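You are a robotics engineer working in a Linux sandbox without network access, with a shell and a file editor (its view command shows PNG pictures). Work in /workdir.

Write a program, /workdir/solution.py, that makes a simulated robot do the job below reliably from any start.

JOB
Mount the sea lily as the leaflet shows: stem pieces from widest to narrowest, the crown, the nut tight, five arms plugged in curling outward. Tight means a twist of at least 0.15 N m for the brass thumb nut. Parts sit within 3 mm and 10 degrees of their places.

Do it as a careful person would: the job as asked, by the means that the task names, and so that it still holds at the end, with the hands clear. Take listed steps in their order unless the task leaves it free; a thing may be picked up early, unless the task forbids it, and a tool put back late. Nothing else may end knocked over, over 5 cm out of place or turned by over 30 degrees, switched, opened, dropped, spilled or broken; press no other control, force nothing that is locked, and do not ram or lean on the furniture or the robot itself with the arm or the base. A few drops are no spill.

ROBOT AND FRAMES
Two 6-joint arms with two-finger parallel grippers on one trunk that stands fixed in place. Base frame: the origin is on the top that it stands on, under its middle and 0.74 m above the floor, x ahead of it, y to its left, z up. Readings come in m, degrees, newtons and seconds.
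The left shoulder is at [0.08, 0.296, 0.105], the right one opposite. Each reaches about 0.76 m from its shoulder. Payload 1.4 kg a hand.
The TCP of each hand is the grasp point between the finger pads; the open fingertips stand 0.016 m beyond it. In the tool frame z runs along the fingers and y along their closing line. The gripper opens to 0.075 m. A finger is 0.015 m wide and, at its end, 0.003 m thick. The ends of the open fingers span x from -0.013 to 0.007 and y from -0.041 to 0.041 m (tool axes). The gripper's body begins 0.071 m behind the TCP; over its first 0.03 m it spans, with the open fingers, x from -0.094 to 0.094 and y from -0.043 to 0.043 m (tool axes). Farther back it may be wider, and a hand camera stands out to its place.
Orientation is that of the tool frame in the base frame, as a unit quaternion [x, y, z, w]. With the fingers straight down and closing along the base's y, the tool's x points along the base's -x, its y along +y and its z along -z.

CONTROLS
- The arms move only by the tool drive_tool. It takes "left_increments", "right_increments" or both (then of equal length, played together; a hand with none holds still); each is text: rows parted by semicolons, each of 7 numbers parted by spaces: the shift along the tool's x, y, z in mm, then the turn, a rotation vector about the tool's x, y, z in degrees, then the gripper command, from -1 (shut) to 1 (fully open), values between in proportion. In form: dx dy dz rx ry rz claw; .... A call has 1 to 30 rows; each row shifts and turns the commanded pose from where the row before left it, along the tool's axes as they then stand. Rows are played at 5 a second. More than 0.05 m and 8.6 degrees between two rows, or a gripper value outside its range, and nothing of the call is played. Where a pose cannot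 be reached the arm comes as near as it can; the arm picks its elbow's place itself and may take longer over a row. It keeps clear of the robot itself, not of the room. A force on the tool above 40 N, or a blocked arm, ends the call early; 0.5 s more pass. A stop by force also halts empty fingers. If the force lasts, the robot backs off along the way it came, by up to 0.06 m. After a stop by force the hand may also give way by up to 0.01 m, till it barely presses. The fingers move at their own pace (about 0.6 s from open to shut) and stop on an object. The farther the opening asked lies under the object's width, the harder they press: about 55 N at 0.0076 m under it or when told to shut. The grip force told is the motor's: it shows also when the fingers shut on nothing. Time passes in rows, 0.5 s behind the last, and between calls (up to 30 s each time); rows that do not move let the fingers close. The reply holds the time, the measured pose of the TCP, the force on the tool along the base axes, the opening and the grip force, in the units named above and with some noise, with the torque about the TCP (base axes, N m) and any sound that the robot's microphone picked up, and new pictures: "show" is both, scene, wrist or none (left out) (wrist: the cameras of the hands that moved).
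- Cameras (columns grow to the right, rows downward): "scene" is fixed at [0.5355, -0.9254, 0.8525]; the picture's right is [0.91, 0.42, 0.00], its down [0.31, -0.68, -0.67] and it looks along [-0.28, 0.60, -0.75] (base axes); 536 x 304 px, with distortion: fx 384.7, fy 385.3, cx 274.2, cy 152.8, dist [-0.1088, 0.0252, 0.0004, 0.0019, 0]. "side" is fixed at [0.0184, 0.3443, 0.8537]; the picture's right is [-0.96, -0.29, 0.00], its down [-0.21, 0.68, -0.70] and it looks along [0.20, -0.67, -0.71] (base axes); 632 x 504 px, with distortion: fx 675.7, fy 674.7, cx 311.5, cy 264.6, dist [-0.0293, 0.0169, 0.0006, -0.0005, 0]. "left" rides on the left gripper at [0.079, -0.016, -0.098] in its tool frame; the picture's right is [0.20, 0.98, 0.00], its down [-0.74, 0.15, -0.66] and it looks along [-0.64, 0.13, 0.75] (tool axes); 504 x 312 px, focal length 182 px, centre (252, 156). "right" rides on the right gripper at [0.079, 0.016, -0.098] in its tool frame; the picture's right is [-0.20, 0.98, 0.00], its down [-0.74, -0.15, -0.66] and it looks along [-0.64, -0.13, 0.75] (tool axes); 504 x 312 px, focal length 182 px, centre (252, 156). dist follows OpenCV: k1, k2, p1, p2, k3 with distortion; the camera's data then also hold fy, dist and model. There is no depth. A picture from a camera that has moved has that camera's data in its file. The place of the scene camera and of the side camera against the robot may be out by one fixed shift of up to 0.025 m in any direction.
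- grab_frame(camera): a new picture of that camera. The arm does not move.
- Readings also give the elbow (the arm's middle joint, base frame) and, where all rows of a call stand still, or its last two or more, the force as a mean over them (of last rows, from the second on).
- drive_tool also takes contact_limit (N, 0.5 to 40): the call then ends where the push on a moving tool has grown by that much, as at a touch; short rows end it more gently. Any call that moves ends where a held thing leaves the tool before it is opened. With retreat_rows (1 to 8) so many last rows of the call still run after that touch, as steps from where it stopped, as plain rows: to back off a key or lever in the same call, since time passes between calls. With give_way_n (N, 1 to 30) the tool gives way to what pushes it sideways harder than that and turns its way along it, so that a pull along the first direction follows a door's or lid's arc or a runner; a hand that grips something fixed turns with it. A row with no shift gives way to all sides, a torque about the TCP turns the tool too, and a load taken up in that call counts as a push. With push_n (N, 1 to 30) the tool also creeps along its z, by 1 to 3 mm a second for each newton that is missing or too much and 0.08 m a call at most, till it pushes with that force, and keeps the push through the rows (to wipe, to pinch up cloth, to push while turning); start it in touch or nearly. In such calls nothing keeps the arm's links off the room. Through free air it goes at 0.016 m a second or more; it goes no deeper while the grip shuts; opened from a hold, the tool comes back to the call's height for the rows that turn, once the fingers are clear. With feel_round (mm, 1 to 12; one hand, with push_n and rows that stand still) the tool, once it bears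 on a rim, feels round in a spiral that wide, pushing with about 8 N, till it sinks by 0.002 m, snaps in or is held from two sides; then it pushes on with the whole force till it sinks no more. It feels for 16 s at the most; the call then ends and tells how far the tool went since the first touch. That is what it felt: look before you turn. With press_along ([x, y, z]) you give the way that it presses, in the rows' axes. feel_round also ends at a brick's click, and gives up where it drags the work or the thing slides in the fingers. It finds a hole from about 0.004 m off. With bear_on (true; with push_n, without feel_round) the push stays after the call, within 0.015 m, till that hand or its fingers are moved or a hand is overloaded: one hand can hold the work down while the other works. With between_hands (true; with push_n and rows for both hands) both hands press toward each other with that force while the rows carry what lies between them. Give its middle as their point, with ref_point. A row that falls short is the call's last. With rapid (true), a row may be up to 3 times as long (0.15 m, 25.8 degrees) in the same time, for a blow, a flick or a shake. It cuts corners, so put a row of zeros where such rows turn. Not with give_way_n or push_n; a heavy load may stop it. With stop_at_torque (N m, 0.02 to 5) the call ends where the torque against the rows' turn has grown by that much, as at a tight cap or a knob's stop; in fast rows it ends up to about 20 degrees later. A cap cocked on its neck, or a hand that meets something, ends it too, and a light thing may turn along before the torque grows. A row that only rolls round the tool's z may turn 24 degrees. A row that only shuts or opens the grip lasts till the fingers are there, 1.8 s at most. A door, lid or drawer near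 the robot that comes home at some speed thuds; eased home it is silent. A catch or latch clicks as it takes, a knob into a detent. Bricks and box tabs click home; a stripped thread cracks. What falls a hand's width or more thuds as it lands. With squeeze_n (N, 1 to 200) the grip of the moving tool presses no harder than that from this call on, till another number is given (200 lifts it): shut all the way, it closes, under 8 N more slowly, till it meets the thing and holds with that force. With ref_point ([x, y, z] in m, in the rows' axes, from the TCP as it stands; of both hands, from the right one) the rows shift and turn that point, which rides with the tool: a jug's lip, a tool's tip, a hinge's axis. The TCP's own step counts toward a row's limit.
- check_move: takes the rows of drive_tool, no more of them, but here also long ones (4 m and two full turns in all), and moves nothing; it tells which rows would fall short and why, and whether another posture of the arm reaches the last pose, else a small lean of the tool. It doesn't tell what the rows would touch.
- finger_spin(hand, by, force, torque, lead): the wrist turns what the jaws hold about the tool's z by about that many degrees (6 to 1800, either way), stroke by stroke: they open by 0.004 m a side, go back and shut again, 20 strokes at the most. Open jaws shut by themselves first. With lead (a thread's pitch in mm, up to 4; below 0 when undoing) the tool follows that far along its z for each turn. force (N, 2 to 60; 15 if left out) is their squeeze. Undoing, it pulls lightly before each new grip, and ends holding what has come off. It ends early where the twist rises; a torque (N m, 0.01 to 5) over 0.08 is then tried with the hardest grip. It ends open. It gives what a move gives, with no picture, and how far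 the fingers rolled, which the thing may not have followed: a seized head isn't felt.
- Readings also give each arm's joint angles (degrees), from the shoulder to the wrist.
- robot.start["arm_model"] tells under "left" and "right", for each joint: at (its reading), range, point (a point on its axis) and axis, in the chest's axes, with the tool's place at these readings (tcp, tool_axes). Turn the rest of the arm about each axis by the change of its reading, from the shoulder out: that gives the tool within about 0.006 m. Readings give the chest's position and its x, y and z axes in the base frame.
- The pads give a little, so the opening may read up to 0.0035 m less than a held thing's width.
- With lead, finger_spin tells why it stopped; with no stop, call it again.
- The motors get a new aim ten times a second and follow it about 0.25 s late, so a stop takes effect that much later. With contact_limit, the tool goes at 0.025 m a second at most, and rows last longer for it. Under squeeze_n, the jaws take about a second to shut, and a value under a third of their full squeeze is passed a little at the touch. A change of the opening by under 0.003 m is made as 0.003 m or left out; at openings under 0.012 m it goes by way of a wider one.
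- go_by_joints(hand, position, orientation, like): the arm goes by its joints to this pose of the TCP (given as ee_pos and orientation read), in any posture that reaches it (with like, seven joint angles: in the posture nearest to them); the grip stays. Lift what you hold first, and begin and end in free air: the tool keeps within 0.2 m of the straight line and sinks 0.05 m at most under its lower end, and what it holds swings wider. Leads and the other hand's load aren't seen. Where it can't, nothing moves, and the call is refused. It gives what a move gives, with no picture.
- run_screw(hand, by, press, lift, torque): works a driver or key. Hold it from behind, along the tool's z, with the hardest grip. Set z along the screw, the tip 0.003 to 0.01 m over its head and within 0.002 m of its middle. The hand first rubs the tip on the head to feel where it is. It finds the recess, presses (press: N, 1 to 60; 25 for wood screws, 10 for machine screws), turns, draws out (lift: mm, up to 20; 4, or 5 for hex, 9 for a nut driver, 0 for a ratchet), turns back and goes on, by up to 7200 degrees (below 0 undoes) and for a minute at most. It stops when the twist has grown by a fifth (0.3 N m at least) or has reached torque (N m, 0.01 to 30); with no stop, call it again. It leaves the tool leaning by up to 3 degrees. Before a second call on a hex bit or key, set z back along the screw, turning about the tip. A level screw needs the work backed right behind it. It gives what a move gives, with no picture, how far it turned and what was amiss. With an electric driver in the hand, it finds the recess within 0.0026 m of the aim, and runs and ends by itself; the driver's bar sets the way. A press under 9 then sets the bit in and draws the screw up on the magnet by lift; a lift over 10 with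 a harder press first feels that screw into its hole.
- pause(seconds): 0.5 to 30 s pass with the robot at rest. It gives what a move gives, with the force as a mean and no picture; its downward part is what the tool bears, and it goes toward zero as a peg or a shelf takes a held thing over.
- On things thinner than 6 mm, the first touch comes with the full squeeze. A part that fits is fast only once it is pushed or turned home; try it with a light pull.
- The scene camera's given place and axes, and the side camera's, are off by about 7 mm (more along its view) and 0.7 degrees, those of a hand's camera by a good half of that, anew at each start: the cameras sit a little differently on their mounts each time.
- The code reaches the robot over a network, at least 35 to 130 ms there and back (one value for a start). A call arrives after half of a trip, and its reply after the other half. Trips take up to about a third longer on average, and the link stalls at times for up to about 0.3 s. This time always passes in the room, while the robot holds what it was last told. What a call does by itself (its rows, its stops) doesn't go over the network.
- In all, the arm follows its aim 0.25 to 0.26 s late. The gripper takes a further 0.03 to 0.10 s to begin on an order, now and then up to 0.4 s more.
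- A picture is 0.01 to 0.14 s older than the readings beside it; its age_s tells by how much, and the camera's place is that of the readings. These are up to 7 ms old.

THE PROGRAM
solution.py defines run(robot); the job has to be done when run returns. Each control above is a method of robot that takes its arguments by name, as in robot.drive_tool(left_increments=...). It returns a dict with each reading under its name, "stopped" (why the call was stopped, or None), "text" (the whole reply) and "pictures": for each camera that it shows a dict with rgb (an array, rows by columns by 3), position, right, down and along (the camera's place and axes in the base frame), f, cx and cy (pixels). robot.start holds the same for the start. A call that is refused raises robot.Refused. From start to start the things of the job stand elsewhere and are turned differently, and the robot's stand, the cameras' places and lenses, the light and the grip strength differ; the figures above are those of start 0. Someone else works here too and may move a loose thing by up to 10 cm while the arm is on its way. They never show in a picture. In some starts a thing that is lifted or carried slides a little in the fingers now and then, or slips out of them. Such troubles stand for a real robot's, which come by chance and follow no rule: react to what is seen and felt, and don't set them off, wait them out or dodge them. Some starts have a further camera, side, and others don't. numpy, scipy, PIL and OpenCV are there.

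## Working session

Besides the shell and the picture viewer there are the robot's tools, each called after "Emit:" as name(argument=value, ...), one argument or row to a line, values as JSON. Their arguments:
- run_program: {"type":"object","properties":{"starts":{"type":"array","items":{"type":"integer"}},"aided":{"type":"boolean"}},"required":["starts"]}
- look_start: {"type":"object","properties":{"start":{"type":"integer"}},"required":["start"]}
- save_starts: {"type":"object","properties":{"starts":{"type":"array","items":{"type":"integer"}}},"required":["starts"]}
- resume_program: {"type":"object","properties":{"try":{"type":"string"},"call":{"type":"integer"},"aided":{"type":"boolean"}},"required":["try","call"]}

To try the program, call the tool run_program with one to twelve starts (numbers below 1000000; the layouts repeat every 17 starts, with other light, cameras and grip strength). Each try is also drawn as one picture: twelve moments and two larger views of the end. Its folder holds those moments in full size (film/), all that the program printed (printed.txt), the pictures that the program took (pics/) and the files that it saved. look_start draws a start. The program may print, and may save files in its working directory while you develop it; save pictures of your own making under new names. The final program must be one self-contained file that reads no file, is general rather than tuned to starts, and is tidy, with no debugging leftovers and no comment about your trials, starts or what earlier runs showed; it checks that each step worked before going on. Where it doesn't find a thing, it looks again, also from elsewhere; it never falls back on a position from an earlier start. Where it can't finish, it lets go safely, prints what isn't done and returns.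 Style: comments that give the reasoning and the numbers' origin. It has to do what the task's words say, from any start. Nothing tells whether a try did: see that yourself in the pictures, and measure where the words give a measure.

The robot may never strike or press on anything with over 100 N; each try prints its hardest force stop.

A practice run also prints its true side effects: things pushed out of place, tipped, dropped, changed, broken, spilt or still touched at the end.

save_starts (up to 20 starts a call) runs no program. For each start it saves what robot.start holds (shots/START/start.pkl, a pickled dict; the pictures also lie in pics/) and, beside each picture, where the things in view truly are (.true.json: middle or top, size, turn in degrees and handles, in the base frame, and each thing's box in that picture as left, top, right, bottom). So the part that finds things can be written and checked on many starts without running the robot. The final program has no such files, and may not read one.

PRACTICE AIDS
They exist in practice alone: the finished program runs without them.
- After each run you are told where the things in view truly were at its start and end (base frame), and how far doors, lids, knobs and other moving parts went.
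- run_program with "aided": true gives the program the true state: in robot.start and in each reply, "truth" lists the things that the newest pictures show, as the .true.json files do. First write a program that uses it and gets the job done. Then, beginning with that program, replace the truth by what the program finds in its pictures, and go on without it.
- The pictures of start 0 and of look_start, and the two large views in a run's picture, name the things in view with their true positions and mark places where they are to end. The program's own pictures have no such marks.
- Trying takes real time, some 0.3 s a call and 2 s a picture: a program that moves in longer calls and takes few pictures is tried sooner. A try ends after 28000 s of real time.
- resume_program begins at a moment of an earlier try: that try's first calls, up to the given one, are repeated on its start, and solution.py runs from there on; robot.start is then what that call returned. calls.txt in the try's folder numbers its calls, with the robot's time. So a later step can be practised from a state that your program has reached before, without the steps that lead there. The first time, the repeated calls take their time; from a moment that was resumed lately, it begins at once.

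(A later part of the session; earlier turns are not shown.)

```bash
cd /workdir && sed -n 1,260p src/i_arms.py
```

```text
    # ---- the holder

    def look_at_holder(self):
        """Seen from the side, both its ends show clearly."""
        self.hand.opening = WIDE
        view = self.look_at(np.r_[self.holder[:2], 0.02], (0.28, 0.24), (50, 40, 60, 30, 20), (45, 50, 40, 55, 35))
        self.locate_holder([view])
        say('holder', self.holder * 1000)
        if self.holder_home is None and len(self.waiting) == 5:
            self.face_holder([self.hand.view])

    def end_grips(self):
        """Grasps round the holder from its near end, in its own frame."""
        pose = flat_pose(self.holder)
        outward = 180 * (pose[:3, 0] @ (pose[:3, 3] - self.foot) < 0)
        return [frame(along * heading(outward) + 0.019 * UP, facing(outward, lean))
                for along, lean in product((-0.06, -0.085, -0.02, 0.03), (20, 33, 8, 42))]

    def plan_slide(self, goals, wanted):
        """(goal, grasp, the hand's last pose, opening) for the first goal to which the holder can be slid, or None.

        The fingers go round its near end. While an arm stands in the way of that, they take that arm instead:
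        the pads then twist its curved stalk, and so the holder, until they are straight behind it.
        """
        hand, start, others = self.hand, flat_pose(self.holder), self.blocks(but=['holder'])
        swept = np.vstack([others, block(self.rod, SLAB_TOP, 0.088)]) if self.free else others  # the base may yet turn
        outline = np.array([(x, y, 0.02) for x in np.linspace(-0.09, 0.09, 9) for y in (-0.03, 0.04)])

        def room(x):
            return clearance(np.c_[place(flat_pose(x), outline), np.zeros(len(outline))], swept)

        def gets_to(grasp, opening, holes):
            blocks = np.vstack([others] + [part_blocks('arm', self.stand_of(hole)) for hole in holes])
            return (self.clear([grasp, backed(grasp, 0.025)], opening, blocks)
                    and hand.route(hand.joints_for(backed(grasp, 0.025)), self.blocks()) is not None)

        by_end = [(start @ grip, grip, WIDE) for grip in self.end_grips()
                  if gets_to(start @ grip, WIDE, self.waiting)]

        @lru_cache(None)
        def by_arm(turn):
            hole = self.nearest_hole()
            holds = [(stalk_grasp(self.stand_of(hole), -turn, lean),
                      inverse(start) @ stalk_grasp(self.stand_of(hole), 0, lean), ARM_OPENING) for lean in (42, 50)]
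            return [hold for hold in holds if gets_to(hold[0], ARM_OPENING, set(self.waiting) - {hole})]

        # The obstacles are drawn too large, so as little room as the holder has had will do.
        need = min(0.013, room(self.holder), room(self.holder if self.waiting else self.holder_home)) - 0.001
        for goal in goals:
            if min(map(room, np.linspace(self.holder, goal, 5))) < need or not wanted(goal):
                continue
            turn = round(np.degrees(goal[2] - self.holder[2]))
            for grasp, grip, opening in by_end + (by_arm(turn) if self.waiting else []):
                end = flat_pose(goal) @ grip
                way = [stepped(grasp, gap(grasp, end) * share) for share in (0.25, 0.5, 0.75)]
                if self.clear([end, backed(end, 0.025), *way], opening, others):
                    return goal, grasp, end, opening
        return None

    def slide_holder(self, goals, wanted=lambda goal: True):
        """Slides the holder over the table to the first of the goals that will do. False if none will."""
        hand, plan = self.hand, self.plan_slide(goals, wanted)
        if plan is None:
            return False
        goal, grasp, end, hand.opening = plan
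        say('drag', self.holder, goal, hand.opening, lean_of(grasp))
        hand.travel(backed(grasp, 0.025), self.blocks())
        hand.line(grasp, 0.008)
        hand.settle(grasp, 0.001)
        hand.grip(0)
        if hand.width < plan[-1] - 0.02 or hand.width < 0.004:
            raise Trouble('the fingers did not get the holder')
        self.holder_home = self.holder if self.holder_home is None else self.holder_home
        hand.line(shifted(end, 0.001 * UP), 0.005)
        hand.settle(end, 0.002)
        say('dragged', hand.width)
        self.holder = np.array(goal)
        hand.release(plan[-1])
        hand.line(backed(hand.pose, 0.025))
        self.look_at_holder()
        return True

    def draw_holder_near(self):
        """Brings the arms that are left, or at least the next one, to where the hand gets straight behind them.

        There the forearm has to pass the lily with all its arms, also to take the empty holder back.
        """
        moves = product(np.arange(-0.2, 0.01, 0.02), np.arange(-0.12, 0.05, 0.02), np.radians(np.arange(-60, 11, 10)))
        goals = [self.holder + move for move in sorted(moves, key=lambda m: norm(np.multiply(m, [1, 1.5, 0.15])))]
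        blocks = np.vstack([self.blocks(but=['holder']), block(self.rod, 0.25, 0.06, foot=0.22)])

        def handy(goal, holes):
            grasps = (flat_pose(goal) @ grip for grip in self.end_grips()[:8])
            return (all(self.holder_lean(self.stand_of(hole, goal), blocks, 8) for hole in holes)
                    and any(self.clear([grasp, backed(grasp)], WIDE, blocks, 0.01, 8) for grasp in grasps))

        return any(self.slide_holder(goals, lambda goal: handy(goal, holes))
                   for holes in ([max(self.waiting), min(self.waiting)], [self.nearest_hole()]))

    def return_holder(self, again):
        """Slides it back as near as the lily lets the forearm, if need be in stages with a new hold for each."""
        def off(x):
            return astray(x, self.holder_home)

        def one_hold_serves(*places):
            return any(self.clear([flat_pose(x) @ grip for x in places], WIDE, blocks, 0.008)
                       for grip in self.end_grips())

        if self.holder_home is None:
            return
        self.look_at_holder()
        blocks = self.blocks(but=['holder'])
        shifts = [np.zeros(3), *(out * heading(turn) for out in (0.02, 0.032, 0.041) for turn in range(0, 360, 30))]
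        near = sorted((self.holder_home + shift + np.radians(turn) * UP
                       for shift in shifts for turn in (0, -12, 12, -19, 19, -24, 24)), key=off)
        for _ in range(4):
            goals = [goal for goal in near if off(goal) < off(self.holder) - 0.1]
            halves = ((np.r_[(goal + self.holder)[:2] / 2, goal[2]], goal) for goal in goals if off(self.holder) > 1.2)
            stages = (half for half, goal in halves if one_hold_serves(goal, half))
            if off(self.holder) < 0.5 or not self.slide_holder(chain(goals, stages)) or off(self.holder) < 0.9:
                break
        if off(self.holder) > 0.97:
            raise Trouble('the holder is not back in its place')

    # ---- the arms

    def holder_lean(self, stand, blocks, room=3):
        """A lean with which the hand gets straight behind an arm that stands in the holder, or None.

        From any other side the pads would twist the curved stalk, and the holder with it.
        """
        for lean in (42, 47, 37):
            grasp = stalk_grasp(stand, 0, lean)
            if self.clear([grasp, backed(grasp), shifted(grasp, 0.035 * UP)], ARM_OPENING, blocks, room=room):
                return lean
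        return None

    def nearest_hole(self):
        return min(self.waiting, key=lambda hole: norm(self.stand_of(hole)[:3, 3] - self.foot))

    def next_arm(self):
        """The nearest arm in the holder, and the lean to grasp it with."""
        for _ in range(4):
            lean = self.holder_lean(self.stand_of(self.nearest_hole()), self.blocks(but=['holder']))
            if lean is not None:
                return self.nearest_hole(), lean
            if not self.draw_holder_near():
                break
        raise Trouble('an arm is out of reach')

    def take_arm(self, hole, lean, again):
        """Draws an arm out of the holder. False if the holder has been moved."""
        hand, before = self.hand, self.holder
        hand.opening, self.last_seen = ARM_OPENING, self.stand_of(hole)[:3, 3]
        view = hand.travel(backed(stalk_grasp(self.stand_of(hole), 0, lean)), self.blocks(), look=True)
        self.locate_holder([view])
        say('near holder', (self.holder - before) * 1000)
        if norm((self.holder - before) * [1, 1, 0.1]) > 0.006 or hand.view is not view:
            return False
        grasp = stalk_grasp(self.stand_of(hole), 0, lean)
        hand.line(grasp, 0.008)
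        hand.settle(grasp, 0.0006)
        hand.grip(0, look=True)
        say('grip arm', hole, lean, hand.width, (inverse(hand.pose) @ self.stand_of(hole))[:3, 3] * 1000)
        if not 0.004 < hand.width < 0.009:
            if again and hand.width < 0.002:
                self.waiting.remove(hole)
            raise Trouble('the fingers did not get the arm')
        # So far out, the hand's height is off by up to 2 mm, which this flat view would double into the distance.
        share, holder = fit_shape([hand.view], HOLDER, np.r_[self.holder, 0])
        holder = holder if share > 0.5 else np.r_[self.holder, 0]
        self.holder = holder[:3]
        stand, first = self.stand_of(hole, holder), hand.pose
        self.carry('arm', stand, stalk_grasp(stand, 0, lean))
        self.waiting.remove(hole)
        # A leaning peg wedges in its hole and takes the holder along, so the arm is first set straight.
        straight = stand @ frame(-PEG / 2 * UP, rot([0, -ARM_LEAN, 0])) @ frame(PEG / 2 * UP) @ inverse(stand) @ first
        hand.line(straight)
        hand.line(shifted(straight, 0.019 * UP), 0.003, onward=True, shake=0.5, look=True)
        share, after = fit_shape([hand.view], HOLDER, holder)
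        say('lifted', share, (after - holder) * 1000, holder[3] * 1000, truth(self, 'holder'))
        if share < 0.5 or after[3] > holder[3] + 0.004:
            hand.line(shifted(straight, 0.002 * UP), 0.003, onward=True, shake=0.5)
            if hand.pose[2, 3] < straight[2, 3] + 0.005:
                hand.release(ARM_OPENING)
                self.waiting.append(hole)
                raise Trouble('the holder came up with the arm')
        hand.line(shifted(straight, 0.035 * UP), 0.01, onward=True)
        return True

    @property
    def free(self):
        return [k for k in range(5) if k not in self.plugged]

    def shown(self, sockets, eye):
        """Those of the sockets that neither the nut nor another arm hides."""
        def hiding(k):
            nut = [*self.crown[:2], CROWN_TOP + 0.006, 0.0115]
            return np.vstack([nut] + [part_balls('arm', self.socket_of(other)) for other in self.plugged if other != k])

        return [k for k in sockets if self.crown is None or in_sight(self.socket_of(k)[:3, 3], eye, hiding(k), 0.0025)]

    def look_at_sockets(self, sockets, twists=(0, 15, -15, 30, -30, 45, -45, 60, -60)):
        """A picture that shows at least one of them, or None."""
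        return self.look_at(self.rod + CROWN_TOP * UP, (0.18, 0.21, 0.24), twists, (42, 50, 58),
                            liked=lambda eye: self.shown(sockets, eye))

    def look_at_crown(self, turned=0.0):
        """Finds base and crown anew, after the hand has swung round by `turned` with a plugged arm.

        The crown's turn shows in its free sockets; if all are hidden, it stays as reckoned.
        """
        before, crown = self.base, self.crown
        if turned:
            self.crown = crown + np.radians(turned + min(PLAY, -turned / 3)) * UP
        if not len(self.hand.load):
            self.hand.opening = ARM_OPENING
        view = self.look_at(self.rod + 0.07 * UP, (0.3, 0.33, 0.26), (0, -20, 20, -40, 40), (42, 50, 58))
        self.base = self.locate(SLAB, before, [view])
        say('base', (self.base - before) * [1000, 1000, 57.3], truth(self, 'base'))
        along = wrap(np.degrees(self.base[2] - before[2]))
        if turned < -25:
            self.base_turns = along < turned / 2
        if crown is not None:
            yaw = crown[2] + np.radians(along) if self.base_turns or not turned else self.crown[2]
            self.crown = np.r_[self.base[:2], yaw]
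        for twists in ((0, 15, -15, 30, -30, 45, -45, 60, -60), (45, 30, 60), (-45, -30, -60)):
            view = self.look_at_sockets(self.free, twists)
            if view is not None and self.shown(self.free, view.eye):
                yaw = None if self.crown is None else self.crown[2]
                crown, share = fit_crown(view, self.rod + CROWN_TOP * UP, yaw, self.shown(self.free, view.eye))
                say('crown', self.shown(self.free, view.eye), (crown[:2] - self.base[:2]) * 1000, np.degrees(crown[2]), None if self.crown is None else np.degrees(crown[2] - self.crown[2]), share, truth(self, 'crown'))
                if share > 0.6 and norm(crown[:2] - self.base[:2]) < 0.005:
                    self.crown = crown
                    return self.check_sockets(view)
        if self.crown is None:
            raise Trouble('could not make out the sockets of the crown')

    def check_sockets(self, view):
        """An arm has not stayed in if its socket shows: with its edges, and not half as bright as the top beside it."""
        for k in self.shown(self.unchecked, view.eye):
            spots = place(self.socket_of(k), np.array([(0, 0, 0), (0.0015, 0, 0), (0, 0.0048, 0), (0, -0.0048, 0)]))
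            shade = pale(view.colours(spots))
            say('socket', k, shade[:2].mean() / shade[2:].min())
            self.unchecked.remove(k)
            edges = fit_crown(view, self.rod + CROWN_TOP * UP, self.crown[2], [k])[1]
            if shade[:2].mean() < 0.45 * shade[2:].min() and edges > 0.7:
                say('ARM GONE', k)
                self.unplug(k)

    def unplug(self, k):
        for sockets in (self.plugged, self.unchecked, self.missed):
            sockets[:] = [other for other in sockets if other != k]

    def check_arms(self, again):
        for _ in range(3):
            view = self.look_at_sockets(self.unchecked)
            if view is not None:
                self.check_sockets(view)
```

```bash
cd /workdir && sed -n 260,506p src/i_arms.py; ls runs/054_start80/pics | tail -30 | tr '\n' ' '; tail -60 runs/054_start80/calls.txt | tr '\n' ';'
```

```text
                self.check_sockets(view)

    def socket_for(self, held, margin=0.001):
        """The free socket in which an arm that is held so can be plugged best, or None."""
        poses = {k: self.socket_of(k) @ inverse(held) for k in self.free}
        for k, pose in sorted(poses.items(), key=lambda item: abs(self.twist_of(item[1]) - 12)):
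            if self.clear([pose, shifted(pose, 0.03 * UP), self.way_out(pose)], ARM_OPENING, self.blocks(), margin):
                return k
        return None

    @staticmethod
    def way_out(pose):
        return shifted(pose, 0.03 * UP - 0.03 * pose[:3, 2])

    def turn_wanted(self, last=False):
        """By how much the crown is still to be turned. That is always clockwise, which cannot undo the nut.

        Under the nut the crown may turn by itself or take the base along; then the base has to come
        full circle. Else the crown ends as the leaflet has it.
        """
        base = np.degrees(self.base[2] - self.base_home[2])
        crown = np.degrees(self.crown[2] - self.base[2]) + 90
        if self.free and not last:
            return -360
        if not -18 < wrap(base) < 10:
            return -(base % 360) - PLAY
        return 0 if self.base_turns or abs(wrap(crown, 72)) < 7 else -(crown % 72) - 3

    def turn_possible(self, pose, most):
        """How far the hand can swing clockwise round the rod from this pose."""
        axis, blocks, by = frame(self.rod), self.blocks(but=range(5)), 0
        while by > most:
            then = axis @ frame([0, 0, 0], yawed(max(by - 4, most))) @ inverse(axis) @ pose
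            if self.twist_of(then) < -44 or not self.clear([then, self.way_out(then)], ARM_OPENING, blocks):
                break
            by = max(by - 4, most)
        return by

    def turn_and_leave(self, most):
        """Turns the crown by the plugged arm that the hand holds, and lets go."""
        hand = self.hand
        by, first = self.turn_possible(hand.pose, most), hand.pose
        if by < -3 and hand.width > 0.004:
            # A base that turns along creeps by a few millimetres each time, so it is led back.
            back = (self.base_home - self.base)[:2]
            drift = np.clip(back, by / 8000, -by / 8000) * (self.base_turns and norm(back) < 0.04)
            self.swing_round(self.crown, by, drift)
        turned = wrap(bearing(hand.pose[:3, 1]) - bearing(first[:3, 1]))
        say('turned', by, turned, hand.reply['right_wrist_torque'])
        hand.release(ARM_OPENING)
        hand.withdraw(self.way_out(hand.pose))
        self.look_at_crown(turned)

    def turn_crown(self, most=-360):
        """Takes hold of a plugged arm to turn the crown on."""
        hand, best = self.hand, (-3, None, None)
        for swing, k, lean in product((0, 180), self.plugged, (42, 52)):
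            grasp = stalk_grasp(self.socket_of(k), swing, lean)
            way = [stepped(grasp, share * gap(grasp, self.way_out(grasp))) for share in np.linspace(0, 1, 6)]
            if self.clear(way, ARM_OPENING, self.blocks(), 0.001):
                best = min(best, (self.turn_possible(grasp, most), k, grasp), key=lambda b: b[0])
            if best[0] <= max(-30, most):
                break
        _, k, grasp = best
        if grasp is None:
            raise Trouble('found no hold to turn the crown by')
        hand.opening = ARM_OPENING
        hand.travel(self.way_out(grasp), self.blocks())
        hand.line(grasp, 0.008)
        hand.settle(grasp, 0.001)
        hand.grip(0)
        say('regrip', k, hand.width)
        if hand.width < 0.004:
            self.missed.append(k)
            if self.missed.count(k) > 1:  # the crown has been looked at in between, so the arm is not there
                self.unplug(k)
            raise Trouble('the fingers did not get the arm')
        self.turn_and_leave(most)

    def bring_to_socket(self):
        """Takes the held arm over a free socket and returns its number. The nut shows if the lily is still there."""
        self.last_seen = self.rod
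        for again in (False, True):
            k, nut = self.socket_for(self.held, -0.002), np.r_[self.crown[:2], CROWN_TOP + TOPS['nut']]
            if k is None:
                raise Trouble('no free socket is within reach')
            hover = shifted(self.socket_of(k) @ inverse(self.held), (PEG + 0.025) * UP)
            view = self.hand.travel(hover, self.blocks(), look=True)
            if again or not view.sees(nut + 0.004 * heading(bearing(view.eye - nut))) or shows_nut(view, nut):
                return k
            say('no nut')
            self.look_at_crown()

    def plug(self):
        hand, k = self.hand, self.bring_to_socket()
        socket = self.socket_of(k) @ frame([-0.0007, -0.0002, -0.001])  # blurred edges show a little too far out
        mouth, axes = socket[:3, 3], (socket @ inverse(self.held))[:3, :3]
        # A touch beside the socket tells how far the arm has slid down in the fingers.
        beside = 0.007 * socket[:3, 1] * (1 if (k + 1) % 5 in self.free else -1)
        slid = hand.touch(place(self.held, -PEG * UP), mouth + beside + 0.02 * UP, 0.024) - mouth[2]
        say('over crown', hand.width, self.twist_of(hand.pose), 'slid', slid * 1000)
        self.held = shifted(self.held, -slid * axes[2])
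        hand.load, tip = part_balls('arm', self.held), place(self.held, -PEG * UP)
        hand.settle(frame(mouth + 0.003 * UP - axes @ tip, axes), 0.0006)
        if not hand.feed(tip, mouth, 0.006):
            if place(hand.pose, tip)[2] > mouth[2] - 0.003 or hand.draw_up():
                raise Trouble('an arm does not go into its socket')
        depth = mouth[2] - hand.press(tip, mouth[2] - PEG)
        if depth > PEG + 0.0035:
            raise Trouble('an arm went past its socket')
        if depth < PEG - 0.001:  # Held a little aslant, the peg jams. Let go of, it drops home.
            say('JAM', depth)
            hand.release(ARM_OPENING)
            hand.grip(0)
            if hand.width < 0.002:
                raise Trouble('an arm did not stay in its socket')
            hand.press(tip, mouth[2] - PEG)
        self.plugged.append(k)
        self.unchecked.append(k)
        hand.load = NO_LOAD

    def plug_arm(self, again):
        """Brings an arm from the holder to the crown, and turns that on so that the next socket comes within reach."""
        if again or self.crown is None:
            self.look_at_crown()
            if not len(self.hand.load):
                self.look_at_holder()
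        for _ in range(12):
            if len(self.hand.load):
                self.plug()
                return self.turn_and_leave(self.turn_wanted())
            if not self.waiting:
                return
            hole, lean = self.next_arm()
            stand = self.stand_of(hole)
            if self.socket_for(inverse(stalk_grasp(stand, 0, lean)) @ stand) is None:
                self.turn_crown()
            else:
                self.take_arm(hole, lean, again)
        raise Trouble('an arm could not be brought to the crown')

    def plug_fallen_arm(self, again):
        """It is held across its curl and by the very fingertips, which is no hold to turn the crown by."""
        self.look_at_crown()
        if not len(self.hand.load):
            self.take('arm', True)
        self.plug()
        self.turn_and_leave(0)

    def square_up(self, again):
        if again:
            self.look_at_crown()
        for _ in range(12):
            if not self.plugged or not self.turn_wanted(last=True):
                return
            self.turn_crown(self.turn_wanted(last=True))
        raise Trouble('the base is not turned back')

    # ---- the whole job

    def room_round_hand(self):
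        return clearance(self.hand.balls(self.hand.q), self.blocks())

    def back_off(self, keep):
        """Frees the hand after a step has failed. Unless it is to `keep` its load, it sets that down on the table."""
        hand = self.hand
        with suppress(Trouble):
            if len(hand.load) and (self.room_round_hand() > 0.006 or hand.draw_up()):
                if keep:
                    return
                for less in (0, 10, 20):
                    goal = self.spot_for(self.carried, self.held, lean_of(hand.pose) - less)
                    if goal is not None:
                        return self.put_down(goal)
        with suppress(Trouble):
            self.let_go()

    def let_go(self):
        hand = self.hand
        if hand.width > 0.002:  # fingers that shut on nothing may be between two things, and stay shut
            hand.release(max(hand.width + 0.012, ARM_OPENING))
        if self.room_round_hand() < 0.012:
            pose = hand.pose
            ways = [self.way_out(pose), shifted(pose, 0.03 * UP), backed(pose), shifted(pose, 0.012 * UP)]
            hand.withdraw(next((way for way in ways if hand.joints_for(way, hand.q) is not None), pose))
        hand.robot.pause(seconds=3)  # what has fallen may still roll

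    def attempt(self, step, *what, tries=4):
        """Does a step, if need be several times over, telling it whether it is done `again`. False if all fail."""
        for count in range(tries):
            try:
                step(*what, count > 0)
                return True
            except Exception as trouble:  # also a fit that breaks down on a poor picture
                self.troubles.append(str(trouble))
                say('TROUBLE', trouble if isinstance(trouble, Trouble) else _tb.format_exc()[-500:])
                save(self, 'trouble%d' % (len(self.hand.robot.log) - 1))
            self.back_off(keep=self.carried == 'arm' and count < tries - 1)
        return False

    def park(self, again):
        self.hand.travel(self.polar(*SURVEY[6 if again else 0]), self.blocks())

    def build(self):
        if self.attempt(self.survey, tries=2) and all(self.attempt(self.mount, name) for name in list(PARTS)[:-1]):
            self.attempt(self.align_crown, tries=1)
            if self.attempt(self.screw_nut):
                save(self, 'tight')
                self.finish()
        self.attempt(self.park)

    def finish(self):
        """Plugs the arms in, and puts base and holder back as they were."""
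        self.base_home = self.base if self.base_home is None else self.base_home
        for _ in range(2):
            failures = 0
            for _ in range(10):
                picked_up = len(self.free) > len(self.waiting) and self.attempt(self.plug_fallen_arm, tries=2)
                failures += not picked_up and not (self.waiting and self.attempt(self.plug_arm))
                save(self, 'arm%d' % len(self.plugged))
                if not self.free or failures > 1:
                    break
            count = len(self.plugged)
            self.attempt(self.square_up)
            self.attempt(self.check_arms)
            if len(self.plugged) == count:
                break
        self.attempt(self.return_holder)
        say('DONE', self.unchecked, np.degrees(wrap(self.base[2] - self.base_home[2], 2 * np.pi)), wrap(np.degrees(self.crown[2] - self.base[2]) + 90, 72))

    def undone(self):
        missing = [f'the {name} is not mounted' for name in PARTS if name not in self.mounted]
        if self.free:
            missing.append(f'{len(self.free)} of the arms are not plugged in')
        for name, x, home in (('base', self.base, self.base_home), ('holder', self.holder, self.holder_home)):
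            if home is not None and astray(x, home) > 1:
                missing.append(f'the {name} is not back in its place')
        return missing


def run(robot):
    job = Job(robot)
    job.build()
    if job.undone():
        print('Not done: ' + '; '.join(job.undone()) + '. Troubles: ' + '; '.join(dict.fromkeys(job.troubles)) + '.')
    else:
        print('The sea lily is mounted.')
627_right.json 627_right.png 629_right.json 629_right.png 632_right.json 632_right.png 652_right.json 652_right.png 654_right.json 654_right.png 667_right.json 667_right.png 668_right.json 668_right.png 674_right.json 674_right.png 676_right.json 676_right.png 679_right.json 679_right.png 705_right.json 705_right.png 706_right.json 706_right.png 707_right.json 707_right.png 708_right.json 708_right.png 721_right.json 721_right.png 602 1269.5 s drive_tool;603 1270.9 s drive_tool;604 1273.9 s drive_tool;605 1275.7 s drive_tool;606 1277.1 s drive_tool;607 1278.1 s drive_tool;608 1280.6 s drive_tool;609 1283.0 s drive_tool;610 1284.8 s drive_tool;611 1286.6 s drive_tool;612 1288.4 s drive_tool;613 1290.2 s drive_tool;614 1292.0 s drive_tool;615 1293.8 s drive_tool;616 1294.7 s drive_tool;617 1298.1 s drive_tool;618 1299.1 s drive_tool;619 1306.1 s drive_tool;620 1308.7 s drive_tool;621 1310.5 s drive_tool;622 1312.3 s drive_tool;623 1314.3 s drive_tool;624 1316.4 s drive_tool;625 1318.4 s drive_tool;626 1320.4 s drive_tool;627 1322.4 s drive_tool;628 1324.6 s drive_tool;629 1325.5 s drive_tool;630 1327.2 s drive_tool;631 1329.1 s drive_tool;632 1330.8 s drive_tool;633 1332.7 s drive_tool;634 1335.1 s drive_tool;635 1336.1 s drive_tool;636 1337.9 s drive_tool;637 1340.3 s drive_tool;638 1342.2 s drive_tool;639 1344.9 s drive_tool;640 1345.7 s drive_tool;641 1351.6 s drive_tool;642 1353.0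 s drive_tool;643 1355.0 s drive_tool;644 1362.0 s drive_tool;645 1363.0 s drive_tool;646 1369.9 s drive_tool;647 1372.6 s drive_tool;648 1379.2 s drive_tool;649 1384.7 s drive_tool;650 1386.1 s drive_tool;651 1387.9 s drive_tool;652 1389.7 s drive_tool;653 1391.5 s drive_tool;654 1393.3 s drive_tool;655 1394.7 s drive_tool;656 1397.1 s drive_tool;657 1398.3 s drive_tool;658 1399.7 s drive_tool;659 1400.7 s drive_tool;660 1405.5 s drive_tool;661 1408.7 s drive_tool;
```

```bash
cd /workdir && for s in 76 77 78 79 80 81 82 83 84 85 86 87; do echo "== $s: $(grep -v 'drive_tool$' runs/054_start$s/calls.txt | tr '\n' ';' | cut -c1-300)"; done; cat dev/x12.py; sed -n 1,345p src/e_hand.py | grep -n -E "pause|Trouble|def " 
```

```text
== 76: 17 58.4 s check_move;18 58.5 s check_move;19 58.6 s check_move;20 58.7 s check_move;21 58.8 s check_move;22 58.8 s check_move;23 58.9 s check_move;24 59.0 s check_move;25 59.1 s check_move;26 59.2 s check_move;27 59.2 s check_move;28 59.3 s check_move;29 59.4 s check_move;30 59.5 s check_move;31 59.
== 77: 17 59.2 s check_move;18 59.3 s check_move;19 59.4 s check_move;20 59.5 s check_move;21 59.6 s check_move;22 59.7 s check_move;23 59.8 s check_move;24 59.9 s check_move;25 60.0 s check_move;26 60.2 s check_move;27 60.3 s check_move;28 60.4 s check_move;29 60.5 s check_move;30 60.6 s check_move;31 60.
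== 78: 17 59.9 s check_move;18 60.1 s check_move;19 60.2 s check_move;20 60.3 s check_move;21 60.5 s check_move;22 60.6 s check_move;23 60.8 s check_move;24 60.9 s check_move;25 61.1 s check_move;26 61.2 s check_move;27 61.4 s check_move;28 61.5 s check_move;29 61.6 s check_move;30 61.8 s check_move;31 61.
== 79: 17 58.6 s check_move;18 58.7 s check_move;77 174.3 s check_move;78 174.4 s check_move;
== 80: 17 59.3 s check_move;18 59.4 s check_move;99 217.8 s check_move;100 217.9 s check_move;101 218.0 s check_move;102 218.1 s check_move;103 218.2 s check_move;104 218.4 s check_move;105 218.5 s check_move;106 218.6 s check_move;107 218.7 s check_move;108 218.8 s check_move;109 218.9 s check_move;110 21
== 81: 17 61.8 s check_move;18 62.0 s check_move;120 274.8 s check_move;
== 82: 144 304.7 s check_move;145 304.8 s check_move;146 304.9 s check_move;
== 83: 17 59.0 s check_move;18 59.1 s check_move;45 113.8 s check_move;46 113.9 s check_move;
== 84: 17 57.7 s check_move;18 57.8 s check_move;19 57.9 s check_move;20 58.0 s check_move;21 58.1 s check_move;22 58.2 s check_move;23 58.3 s check_move;24 58.4 s check_move;25 58.5 s check_move;26 58.6 s check_move;27 58.7 s check_move;28 58.8 s check_move;29 58.9 s check_move;30 59.0 s check_move;31 59.
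== 85: 17 59.9 s check_move;18 60.0 s check_move;65 154.7 s check_move;66 155.0 s check_move;87 196.7 s check_move;88 196.8 s check_move;
== 86: 18 62.6 s check_move;71 169.5 s check_move;72 169.6 s check_move;73 169.7 s check_move;74 169.8 s check_move;104 228.3 s check_move;
== 87: 17 60.9 s check_move;18 61.1 s check_move;39 101.0 s check_move;40 101.1 s check_move;41 101.3 s check_move;42 101.4 s check_move;43 101.5 s check_move;44 101.6 s check_move;45 101.8 s check_move;46 101.9 s check_move;47 102.0 s check_move;48 102.1 s check_move;49 102.3 s check_move;50 102.4 s check
_QUIET=('tap','align','stroke','grip','down','saved','at rod','mounted','more','near holder','over crown','turned','in','grip arm','crown','plan','stack','lifted','base','holder','nut touch','nut tight','curl','socket','regrip','drag','dragged')
9:def block(middle, top, radius=0.0, half=(0, 0), yaw=0.0, foot=-1.0):
15:def hand_balls(opening):
28:def clearance(balls, blocks):
42:    def __init__(self, robot):
50:    def note(self, reply):
57:    def side_at(self, q):
61:    def pose(self):
64:    def joints_for(self, pose, near=None, room=1.5):
69:    def rows(self, poses, first=None):
82:    def call(self, control, rows, **options):
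88:            raise Trouble(f'the robot refused a move ({refusal})') from refusal
90:    def play(self, rows, look=False, **options):
99:                raise Trouble('a part slipped out of the fingers')
104:    def line(self, pose, step=0.02, onward=False, shake=0.0, **options):
112:            raise Trouble('a pose is out of reach')
127:    def withdraw(self, pose):
132:    def settle(self, pose, within=0.0008, tries=4):
147:    def touch(self, point, start, depth):
158:        raise Trouble('felt nothing where the part is to go')
160:    def feed(self, point, mouth, depth, taps=45):
168:        def go(xy, height, shake=1.0):
204:    def press(self, point, bottom):
214:    def draw_up(self):
222:    def look(self):
226:    def grip(self, opening, **options):
230:    def hold(self, load):
233:    def release(self, opening, **options):
237:    def balls(self, q, opening=None, load=None):
248:    def between(self, a, b, step):
255:    def stops(self, ends):
273:    def route(self, goal, blocks, margin=0.015, tries=24):
282:        def roomy(q):
288:        def passes(a, b):
309:    def paced(self, a, b, blocks):
318:    def travel(self, pose, blocks, look=False):
325:                raise Trouble('found no clear way for the arm')
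332:                raise Trouble('the arm met something on its way')
335:        raise Trouble('the arm did not get to its goal')
337:    def allowed(self, poses):
```

```bash
cd /workdir && cat src/g_parts.py
```

```text
    # ---- taking parts from the table

    def make_out(self, name, views, near, within):
        """(score, pose) of a part that lies about, whichever way up; see fit_fallen()."""
        known = self.blocks(but=['slab', name])
        return fit_fallen(name, [(view, ivory(view, known)) for view in views], self.floor_at, near, within)

    def inspect(self, name, near):
        """Looks closely from two sides for a part that should lie in about this pose. False if it is not there."""
        point, views = waist(name, near)[0], []
        self.hand.opening = WIDE
        sides = (self.look_at(point, (0.17, 0.2, 0.25, 0.3), twists, (28, 35, 42, 50))
                 for twists in ((-30, -15, -45, 0), (30, 15, 45, 60)))
        for view in islice(filter(lambda view: view and view.sees(point), chain(sides, self.tour(point))), 2):
            views.append(view)
            if name in self.take_in(views):
                return True
        score, pose = self.make_out(name, views, frame(point), 0.05) if views else (0, near)
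        say('inspect', name, len(views), score, pose[:3, 3] * 1000, pose[2, :3])
        if score > 0.45:
            self.loose[name] = pose
        return score > 0.45

    def seek(self, name):
        """Looks round until the part shows upright. Else it has fallen, and the likeliest blots get a closer look."""
        self.hand.opening, views = WIDE, []
        for view in self.tour(self.last_seen):
            if name in self.take_in([view]):
                return
            views.append(view)
        guesses = [self.make_out(name, [view], frame(ahead_of(view.tool)), 0.18) for view in views]
        guesses = [(score, pose) for score, pose in guesses if -65 < self.turn_to(pose[:3, 3]) < 100]
        for _ in range(4):
            score, best = max(guesses, key=lambda guess: guess[0], default=(0, None))
            if score < 0.3:
                break
            if self.inspect(name, best):
                return
            guesses = [guess for guess in guesses if norm(waist(name, guess[1])[0] - waist(name, best)[0]) > 0.04]
        raise Trouble(f'the {name} is nowhere to be seen')

    def grasp_on(self, name, pose, yaw, lean, short=0.0):
        """A grasp across a loose part. The TCP stays `short` of its waist."""
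        axes = facing(yaw, lean)
        at = waist(name, pose)[0] - short * axes[:, 2]
        return frame([*at[:2], max(at[2], lowest(name, pose) + low_grip(axes, name))], axes)

    def way_down(self, grasp):
        """Two poses on the way to a grasp.

        Near its pedestal the hand comes from farther out, but lines up while the fingertips are still over the part.
        """
        out = (grasp[:3, 3] - self.foot) * [1, 1, 0]
        out *= np.clip(0.125 - norm(out), 0, 0.03) / norm(out)
        ahead = out - grasp[:3, 1] * (out @ grasp[:3, 1])
        return shifted(grasp, 0.04 * UP + out), shifted(grasp, 0.022 * UP + 0.5 * ahead)

    def rise_from(self, grasp):
        for pose in self.way_down(grasp)[::-1]:
            self.hand.line(pose)

    def fits(self, name, grasp, ask=True):
        """Whether a grasp is within reach and clear of other things and of the robot itself.

        Near its own pedestal only the robot can tell; it is asked about a place 4 mm nearer still.
        """
        hand, way = self.hand, [*self.way_down(grasp), grasp]
        on_slab = bool(grasp[2, 3] > SLAB_TOP + 0.012)
        if not self.clear(way[::-1], opening_for(name), self.blocks(but=[name, 'foot'] + ['slab'] * on_slab)):
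            return False
        room, turn = self.off_foot(hand.joints_for(grasp)), self.turn_to(grasp[:3, 3])
        if room > 0.08 or room < 0.01 or not ask:
            return room > 0.08
        before = self.polar(0.22, turn, 0.12, np.clip(self.twist_of(grasp), -90, 90), 0)
        return hand.allowed([before] + [shifted(pose, -0.004 * heading(turn)) for pose in way])

    def lean_for_rod(self, name):
        """The least lean with which the wrist can hold the part over the rod."""
        over = self.rod + (ROD_TOP + PARTS[name].height + 0.016) * UP
        for lean in range(8, 41, 2):
            if self.hand.joints_for(frame(over, facing(self.turn_to(over), lean)), room=3) is not None:
                return lean
        raise Trouble('the rod is out of reach')

    def final_grasps(self, name, pose):
        """Grasps with which the part can be brought to its place."""
        if upright(name, pose):
            lean, turn = self.lean_for_rod(name), self.turn_to(pose[:3, 3])
            for more, twist in product((0, 8, 16), (0, -20, 20, -40, 40, -60, 60, -80, 80)):
                yield self.grasp_on(name, pose, turn + twist, lean + more)
        elif name == 'arm' and arches(pose):
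            for lean in (47, 42, 52):
                yield pose @ stalk_grasp(np.eye(4), 0, lean)

    def grasps(self, name, pose, leans, short=0.0):
        yaws = self.turn_to(pose[:3, 3]) + np.array([-30, -45, 45, -15, -60, 60, 0, -75, 75, -90, 90, -105, 105, -9])
        if not stands(pose):
            yaws = bearing(waist(name, pose)[1]) + np.array([0, 180])
        return [self.grasp_on(name, pose, yaw, lean, short) for lean in leans for yaw in yaws]

    def tipping_grasps(self, name, pose):
        """(grasp, lean to set down at) that stand a fallen part up, or put a crown that is upside down on its rim.

        Camera and gripper keep the hand between -40 and 48 degrees of lean on the table. A part that is
        set down up to 20 degrees short of upright falls the rest of the way.
        """
        if name == 'arm' or upright(name, pose):
            return
        leans = np.arange(-40, 49, 4)
        for grasp in self.grasps(name, pose, (-10, 20, -40, 48, -32, 40, -24)):
            rise = np.array([facing(0, lean)[2] @ grasp[:3, :3].T @ pose[:3, 2] for lean in leans])
            rise = rise if name == 'crown' else abs(rise)
            if rise.max() > (-0.1 if stands(pose) else 0.94):
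                yield grasp, leans[rise.argmax()]

    def spot_for(self, name, held, lean, wanted=lambda pose: True):
        """A pose of the hand that sets the part down on a free spot of the table, or None."""
        here = self.loose[name][:3, 3] if name in self.loose else self.hand.pose[:3, 3]
        spots = [self.foot + out * heading(turn) for out in (0.19, 0.22, 0.25, 0.29) for turn in range(-20, 80, 10)]
        others = self.blocks(but=[name]) + [0, 0, 0, 0, 0, 0, -1, 1]
        for spot, twist in product(sorted(spots, key=lambda s: norm(s - here)), (-40, 40, 0, -60, 60, -100, 100)):
            pose = frame([0, 0, 0], facing(self.turn_to(spot) + twist, lean) @ held[:3, :3])
            pose = shifted(pose, spot - waist(name, pose)[0])
            goal = pose @ inverse(held)
            low = low_grip(goal[:3, :3], name) - 0.001 * (name != 'arm')
            rise = max(0.0005 - lowest(name, pose), low - goal[2, 3]) * UP
            pose, goal = shifted(pose, rise), shifted(goal, rise)
            if clearance(part_balls(name, pose) + [0, 0, 0.1, 0], others) > 0.025:
                if self.fits(name, goal, ask=False) and wanted(pose):
                    return goal
        return None

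    def plan(self, name):
        """A grasp on a loose part and, unless that grasp will do, where to set the part down for a better one."""
        pose = self.loose[name]
        for grasp in self.final_grasps(name, pose):
            if self.fits(name, grasp):
                return grasp, None

        def handy(there):
            there = settled(name, there)
            ahead = chain(self.final_grasps(name, there), (grasp for grasp, _ in self.tipping_grasps(name, there)))
            return any(self.fits(name, grasp, ask=False) for grasp in ahead)

        # Close to its own foot the arm gets in only by leaning back, and at last with the very fingertips.
        holds = ((0, (0, -10, 15, -20, 30, -30, -40, 42)), (0.014, (-15, -28, -38)), (0.019, (-34, -26)))
        shifting = ((grasp, lean) for short, leans in holds
                    for lean in leans for grasp in self.grasps(name, pose, [lean], short))
        for grasp, lean in chain(self.tipping_grasps(name, pose), shifting):
            if self.fits(name, grasp):
                goal = self.spot_for(name, pinched(name, inverse(grasp) @ pose), lean, handy)
                if goal is not None:
                    return grasp, goal
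        raise Trouble(f'the {name} is out of reach')

    def pick(self, name, grasp):
        """Lifts a loose part. False if it is no longer there, or the fingers did not get it."""
        hand, before = self.hand, self.loose[name]
        self.last_seen = before[:3, 3]
        view = hand.travel(self.way_down(grasp)[0], self.blocks(), look=True)
        measured = name in self.take_in([view])
        if not measured:
            score, self.loose[name] = self.make_out(name, [view], before, 0) if name in self.loose else (0, before)
            say('not seen', name, score, gap(before, self.loose[name]) * 1000)
            if score < 0.45:
                del self.loose[name]
                return False
        if norm(gap(before, self.loose[name]) * [1, 1, 1, 0.02, 0.02, 0.02]) > 0.004:
            say('moved', name, (self.loose[name] - before)[:3, 3] * 1000)
            if not measured and upright(name, before):
                self.inspect(name, self.loose[name])
            return False
        if not measured and upright(name, before):  # its bore has told its place better than its outline does
            self.loose[name] = before
        grasp = self.loose[name] @ inverse(before) @ grasp
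        hand.line(self.way_down(grasp)[1], 0.008)
        hand.line(shifted(grasp, 0.006 * UP), 0.008)
        hand.settle(grasp, 0.0012)
        hand.grip(0, look=True)
        say('grip', name, hand.width, hand.reply['right_grasp_force'], (inverse(hand.pose) @ self.loose[name])[:3, 3] * 1000)
        if abs(hand.width + 0.002 - 2 * (0.0038 if name == 'arm' else PARTS[name].radius)) > 0.003:
            hand.grip(opening_for(name))
            self.rise_from(grasp)
            del self.loose[name]
            return False
        self.carry(name, self.loose.pop(name), grasp)
        self.rise_from(grasp)
        return True

    def carry(self, name, pose, grasp):
        """Notes how the part lies in the hand. The fingers have drawn it to their middle."""
        self.carried, self.held = name, inverse(self.hand.pose) @ pose
        self.held[1, 3] = (inverse(grasp) @ pose)[1, 3]
        self.held = pinched(name, self.held)
        self.hand.hold(part_balls(name, self.held))

    def put_down(self, goal):
        hand, name, (high, low) = self.hand, self.carried, self.way_down(goal)
        hand.travel(high, self.blocks())
        hand.line(low)
        hand.line(shifted(goal, 0.008 * UP))
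        hand.settle(goal, 0.0015)
        self.loose[name] = settled(name, hand.pose @ self.held)
        hand.release(opening_for(name))
        self.rise_from(goal)
        self.last_seen = goal[:3, 3]

    def take(self, name, anew):
        """Gets a part into the hand so that it can be brought to its place. `anew`: it is looked for first."""
        if anew and name in self.loose:
            self.last_seen = self.loose.pop(name)[:3, 3]
        for _ in range(16):
            if name not in self.loose:
                self.seek(name)
            self.hand.grip(opening_for(name))
            pose, (grasp, goal) = self.loose[name], self.plan(name)
            say('plan', name, self.loose[name][:3, 3] * 1000, self.twist_of(grasp), lean_of(grasp), None if goal is None else np.r_[goal[:3, 3] * 1000, self.twist_of(goal), lean_of(goal)].round())
            if name == 'arm' and goal is None and self.socket_for(inverse(grasp) @ pose) is None:
                self.turn_crown()
            elif self.pick(name, grasp):
                if goal is None:
                    return
                self.put_down(goal)
                if not upright(name, pose) and not self.inspect(name, self.loose[name]):
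                    self.loose.pop(name, None)
        raise Trouble(f'could not take hold of the {name}')
```

```bash
cd /workdir && grep -c pause runs/054_start*/calls.txt; grep pause runs/054_start*/calls.txt; sed -n 1,40p src/f_job.py; sed -n 80,235p src/e_hand.py
```

```text
runs/054_start76/calls.txt:0
runs/054_start77/calls.txt:1
runs/054_start78/calls.txt:0
runs/054_start79/calls.txt:0
runs/054_start80/calls.txt:0
runs/054_start81/calls.txt:0
runs/054_start82/calls.txt:0
runs/054_start83/calls.txt:0
runs/054_start84/calls.txt:0
runs/054_start85/calls.txt:0
runs/054_start86/calls.txt:0
runs/054_start87/calls.txt:0
runs/054_start77/calls.txt:502 1062.8 s pause

# ---------------------------------------------------------------- the job

ROD_TOP, CROWN_TOP, HOLDFAST_TOP, SLAB_TOP = 0.176, 0.166, 0.036, 0.026
ARM_OPENING = 0.02
PLAY = 8  # degrees by which the hand swings round a plugged arm before the crown follows
RAISED = np.array([0, 0, 0, 0, 0, 0, 1, 1])  # a block's heights
# Hand poses to look from: distance and bearing from the arm's foot, height, turn of the camera from that
# bearing, lean. They pass over or short of the rod and exercise every joint.
SURVEY = [(0.27, -60, 0.15, 45, 0), (0.25, -60, 0.15, 100, 0), (0.2, -55, 0.2, 45, 20), (0.16, -35, 0.15, 0, -4),
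          (0.15, 0, 0.15, 0, -4), (0.15, 35, 0.15, 0, -4), (0.17, 65, 0.16, 0, 0), (0.23, 65, 0.15, -100, 0),
          (0.22, 55, 0.21, -50, 28), (0.25, 30, 0.22, -35, 30), (0.24, 5, 0.25, 0, 32), (0.27, -15, 0.22, 35, 27),
          (0.3, -35, 0.195, 20, 15), (0.37, -35, 0.2, 35, 30), (0.38, -15, 0.22, -15, 27)]


def name_of(discs, names):
    """Which of these parts the sightings show, or None."""
    radius = np.median([disc.radius for disc in discs[:3]])
    fits = [(abs(PARTS[name].radius - radius), name) for name in names if PARTS[name].kind == discs[0].kind]
    return min(fits + [(0.0015, None)], key=lambda fit: fit[0])[1]


def low_grip(axes, name):
    """The TCP's height at which the hand passes 3.5 mm over the table, or skims it for a thin arm."""
    balls = hand_balls(0.03)
    return (0.0005 if name == 'arm' else 0.0035) - (balls[:, :3] @ axes[2] - balls[:, 3]).min()


def ahead_of(pose):
    """The spot of the table that the fingers point at."""
    return place(pose, [0, 0, pose[2, 3] / -pose[2, 2]])


def astray(x, home):
    """1 at the 5 cm or 30 degrees that a thing may be out of place."""
    return max(norm(x[:2] - home[:2]) / 0.05, abs(wrap(np.degrees(x[2] - home[2]))) / 30)


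def opening_for(name):
    return ARM_OPENING + 0.01 if name == 'arm' else min(WIDE, 2 * PARTS[name].radius + 0.015)
        return rows

    def call(self, control, rows, **options):
        claw = np.clip(2 * self.opening / WIDE - 1, -1, 1)
        text = ';'.join(' '.join(f'{value:.4f}' for value in [*row, claw]) for row in rows)
        try:
            return getattr(self.robot, control)(right_increments=text, **options)
        except self.robot.Refused as refusal:
            raise Trouble(f'the robot refused a move ({refusal})') from refusal

    def play(self, rows, look=False, **options):
        """Plays rows; False if they were cut short."""
        rows = list(rows) + [[0] * 6] * (2 if look else 0)  # a picture lags, so the hand rests first
        for first in range(0, len(rows), 30):
            if look and first + 30 >= len(rows):
                options['show'] = 'wrist'
            self.note(self.call('drive_tool', rows[first:first + 30], **options))
            if len(self.load) and self.width < 0.5 * self.held_width:
                self.load = NO_LOAD
                raise Trouble('a part slipped out of the fingers')
            if self.halted:
                return False
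        return True

    def line(self, pose, step=0.02, onward=False, shake=0.0, **options):
        """Goes straight to a true pose.

        onward: the rows start at the last aim instead, as they have to when the hand was held back.
        shake: degrees by which the joints swing on the way, which takes the sticking out of them.
        """
        q = self.model.readings_for(pose, self.side, self.q)
        if q is None:
            raise Trouble('a pose is out of reach')
        first = self.aim if onward else self.q
        q = self.model.readings_for(pose, self.side_at(q), q)
        start = self.arm.chain(first)[0]
        way = gap(start, self.arm.chain(q)[0])
        count = int(max(norm(way[:3]) / step, np.degrees(norm(way[3:])) / 6)) + 1
        poses = [stepped(start, way * k / count) for k in range(1, count + 1)]
        if shake:
            poses += poses[-1:] * 5
            swing = self.arm.jacobian(q)[1] @ np.radians([0.5, 1, -1, 1, 0.8, 0.8]) * shake
            fade = np.minimum(1, np.arange(len(poses))[::-1] / 4)
            poses = [stepped(p, swing * f * (-1) ** k) for k, (p, f) in enumerate(zip(poses[::-1], fade[::-1]))][::-1]
        self.aim = q
        return self.play(self.rows(poses, first), **options)

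    def withdraw(self, pose):
        """After a strain the wrist's command may lie past its limit. That ends the call but resets the command."""
        if not self.line(pose, 0.008) and not self.reply['stopped']:
            self.line(pose, 0.008)

    def settle(self, pose, within=0.0008, tries=4):
        """Friction leaves the arm a millimetre or two off; a few nudges take that out.

        False if the hand stays far off: something is in its way, and more nudges would only press harder.
        """
        before = np.zeros(3)
        for _ in range(tries):
            off = gap(self.pose, pose)
            blocked = norm(before) > 0.003 and norm(off[:3] - before) < 0.3 * norm(before)
            if blocked or norm(off[:3]) < within and np.degrees(norm(off[3:])) < 1:
                break
            before = off[:3]
            self.line(stepped(pose, -0.25 * off), shake=1.0)
        return norm(gap(self.pose, pose)[:3]) < 0.004

    def touch(self, point, start, depth):
        """Lowers a held point (tool frame) from `start` until it is held up. Returns its height there."""
        axes = self.pose[:3, :3]
        self.settle(frame(start - axes @ point, axes), 0.001, 2)
        self.aim, z = self.q, np.inf  # the joints' friction may swallow all of the first step
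        for down in np.arange(0.004, depth + 0.007, 0.004):
            self.line(frame(start - down * UP - axes @ point, axes), 0.002, onward=True, shake=1.0)
            before, z = z, place(self.pose, point)[2]
            if z > before - 0.0012:
                self.line(frame([*start[:2], z + 0.003] - axes @ point, axes), onward=True)
                return z
        raise Trouble('felt nothing where the part is to go')

    def feed(self, point, mouth, depth, taps=45):
        """Lowers a held point (tool frame) by `depth` into the hole at `mouth`. False if it finds no way in.

        Neither hole nor hand is known to better than a millimetre. So wherever the point is held up,
        the hole is taken to be less likely there, and the point is tried again at the likeliest place.
        """
        axes, bias, end = self.pose[:3, :3], np.zeros(3), mouth[2] - depth

        def go(xy, height, shake=1.0):
            self.line(frame(np.r_[xy, height] + bias - axes @ point, axes), 0.002, onward=True, shake=shake)
            return place(self.pose, point)

        round_it = level_grid([0, 0], 0.006, 0.0002, 0)[..., :2].reshape(-1, 2)
        at_first = (1 + (norm(round_it) / 0.0012) ** 2) ** -2
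        self.aim, odds, middle, spot, z = self.q, at_first, mouth[:2], mouth[:2], place(self.pose, point)[2]
        rims, stuck, deepest = [mouth[2] - 0.001], 0, mouth[2]
        for _ in range(taps):
            aim = max(z - 0.006, end - 0.002) - 0.0015 * stuck
            at = go(spot, aim)
            say('   tap', stuck, (spot - mouth[:2]) * 1000, 'aim %.1f' % ((aim - mouth[2]) * 1000), (at - mouth) * 1000)
            if at[2] < end + 0.0005:
                return True
            sunk = np.median(rims[-7:]) - at[2]
            if sunk > 0.0015 and stuck < (6 if sunk > 0.004 else 2):
                # It is in, or on the lip. A close fit jams easily, so it is pressed harder before it is lifted.
                stuck, spot, z = stuck + 1, at[:2], at[2]
                if z < deepest - 0.001:
                    stuck, odds, middle, deepest = 0, at_first, spot, z
                continue
            bias[:2] += 0.3 * (spot - at[:2])
            if at[2] < aim + 0.002 or sunk < -0.012:
                z = aim
            else:
                rims += [at[2]] * (not stuck)
                odds = odds * (1 - 0.8 * np.exp(-(norm(middle + round_it - at[:2]) / 0.0012) ** 2))
                odds = odds * (1 - 0.3 * np.exp(-(norm(middle + round_it - spot) / 0.0009) ** 2))
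                if sunk > 0.0005 and len(rims) > 4:  # on the chamfer, so the hole is near
                    odds = odds * (1 + 10 * np.exp(-(norm(middle + round_it - at[:2]) / 0.0013) ** 2))
                go(spot, at[2] + 0.001, 0)
                spot, z, stuck = middle + round_it[odds.argmax()], at[2] + 0.002, 0
                bias[2] -= max(0, go(spot, z + 0.001)[2] - z - 0.002)  # over many taps the command creeps
        go(spot, z, 0)
        return False

    def press(self, point, bottom):
        """Goes on after feed() and presses the point on `bottom` with a few newtons. Returns how low it got."""
        aim = self.model.tool(self.aim, self.side)
        level = shifted(aim, -place(aim, point)[2] * UP)
        self.line(shifted(level, (bottom - 0.006) * UP), 0.002, onward=True, shake=0.6)
        z = place(self.pose, point)[2]
        say('in', (z - bottom) * 1000)
        self.line(shifted(level, (z - 0.001) * UP), onward=True)
        return z

    def draw_up(self):
        """Lifts the load clear. False if a light pull shows that it has jammed, and would take the whole lily along."""
        start = self.pose
        self.line(shifted(start, 0.012 * UP), 0.003, shake=1.0)
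        free = self.pose[2, 3] > start[2, 3] + 0.007 or 'out of reach' in self.reply['text']
        self.line(shifted(start, 0.03 * free * UP), 0.006, onward=True, shake=0.5)
        return free

    def look(self):
        self.play([], look=True)
        return self.view

    def grip(self, opening, **options):
        self.opening = opening
        self.play([[0] * 6] * 3, **options)

    def hold(self, load):
        self.load, self.held_width = load, self.width

    def release(self, opening, **options):
        self.load = NO_LOAD
        self.grip(opening, **options)
```

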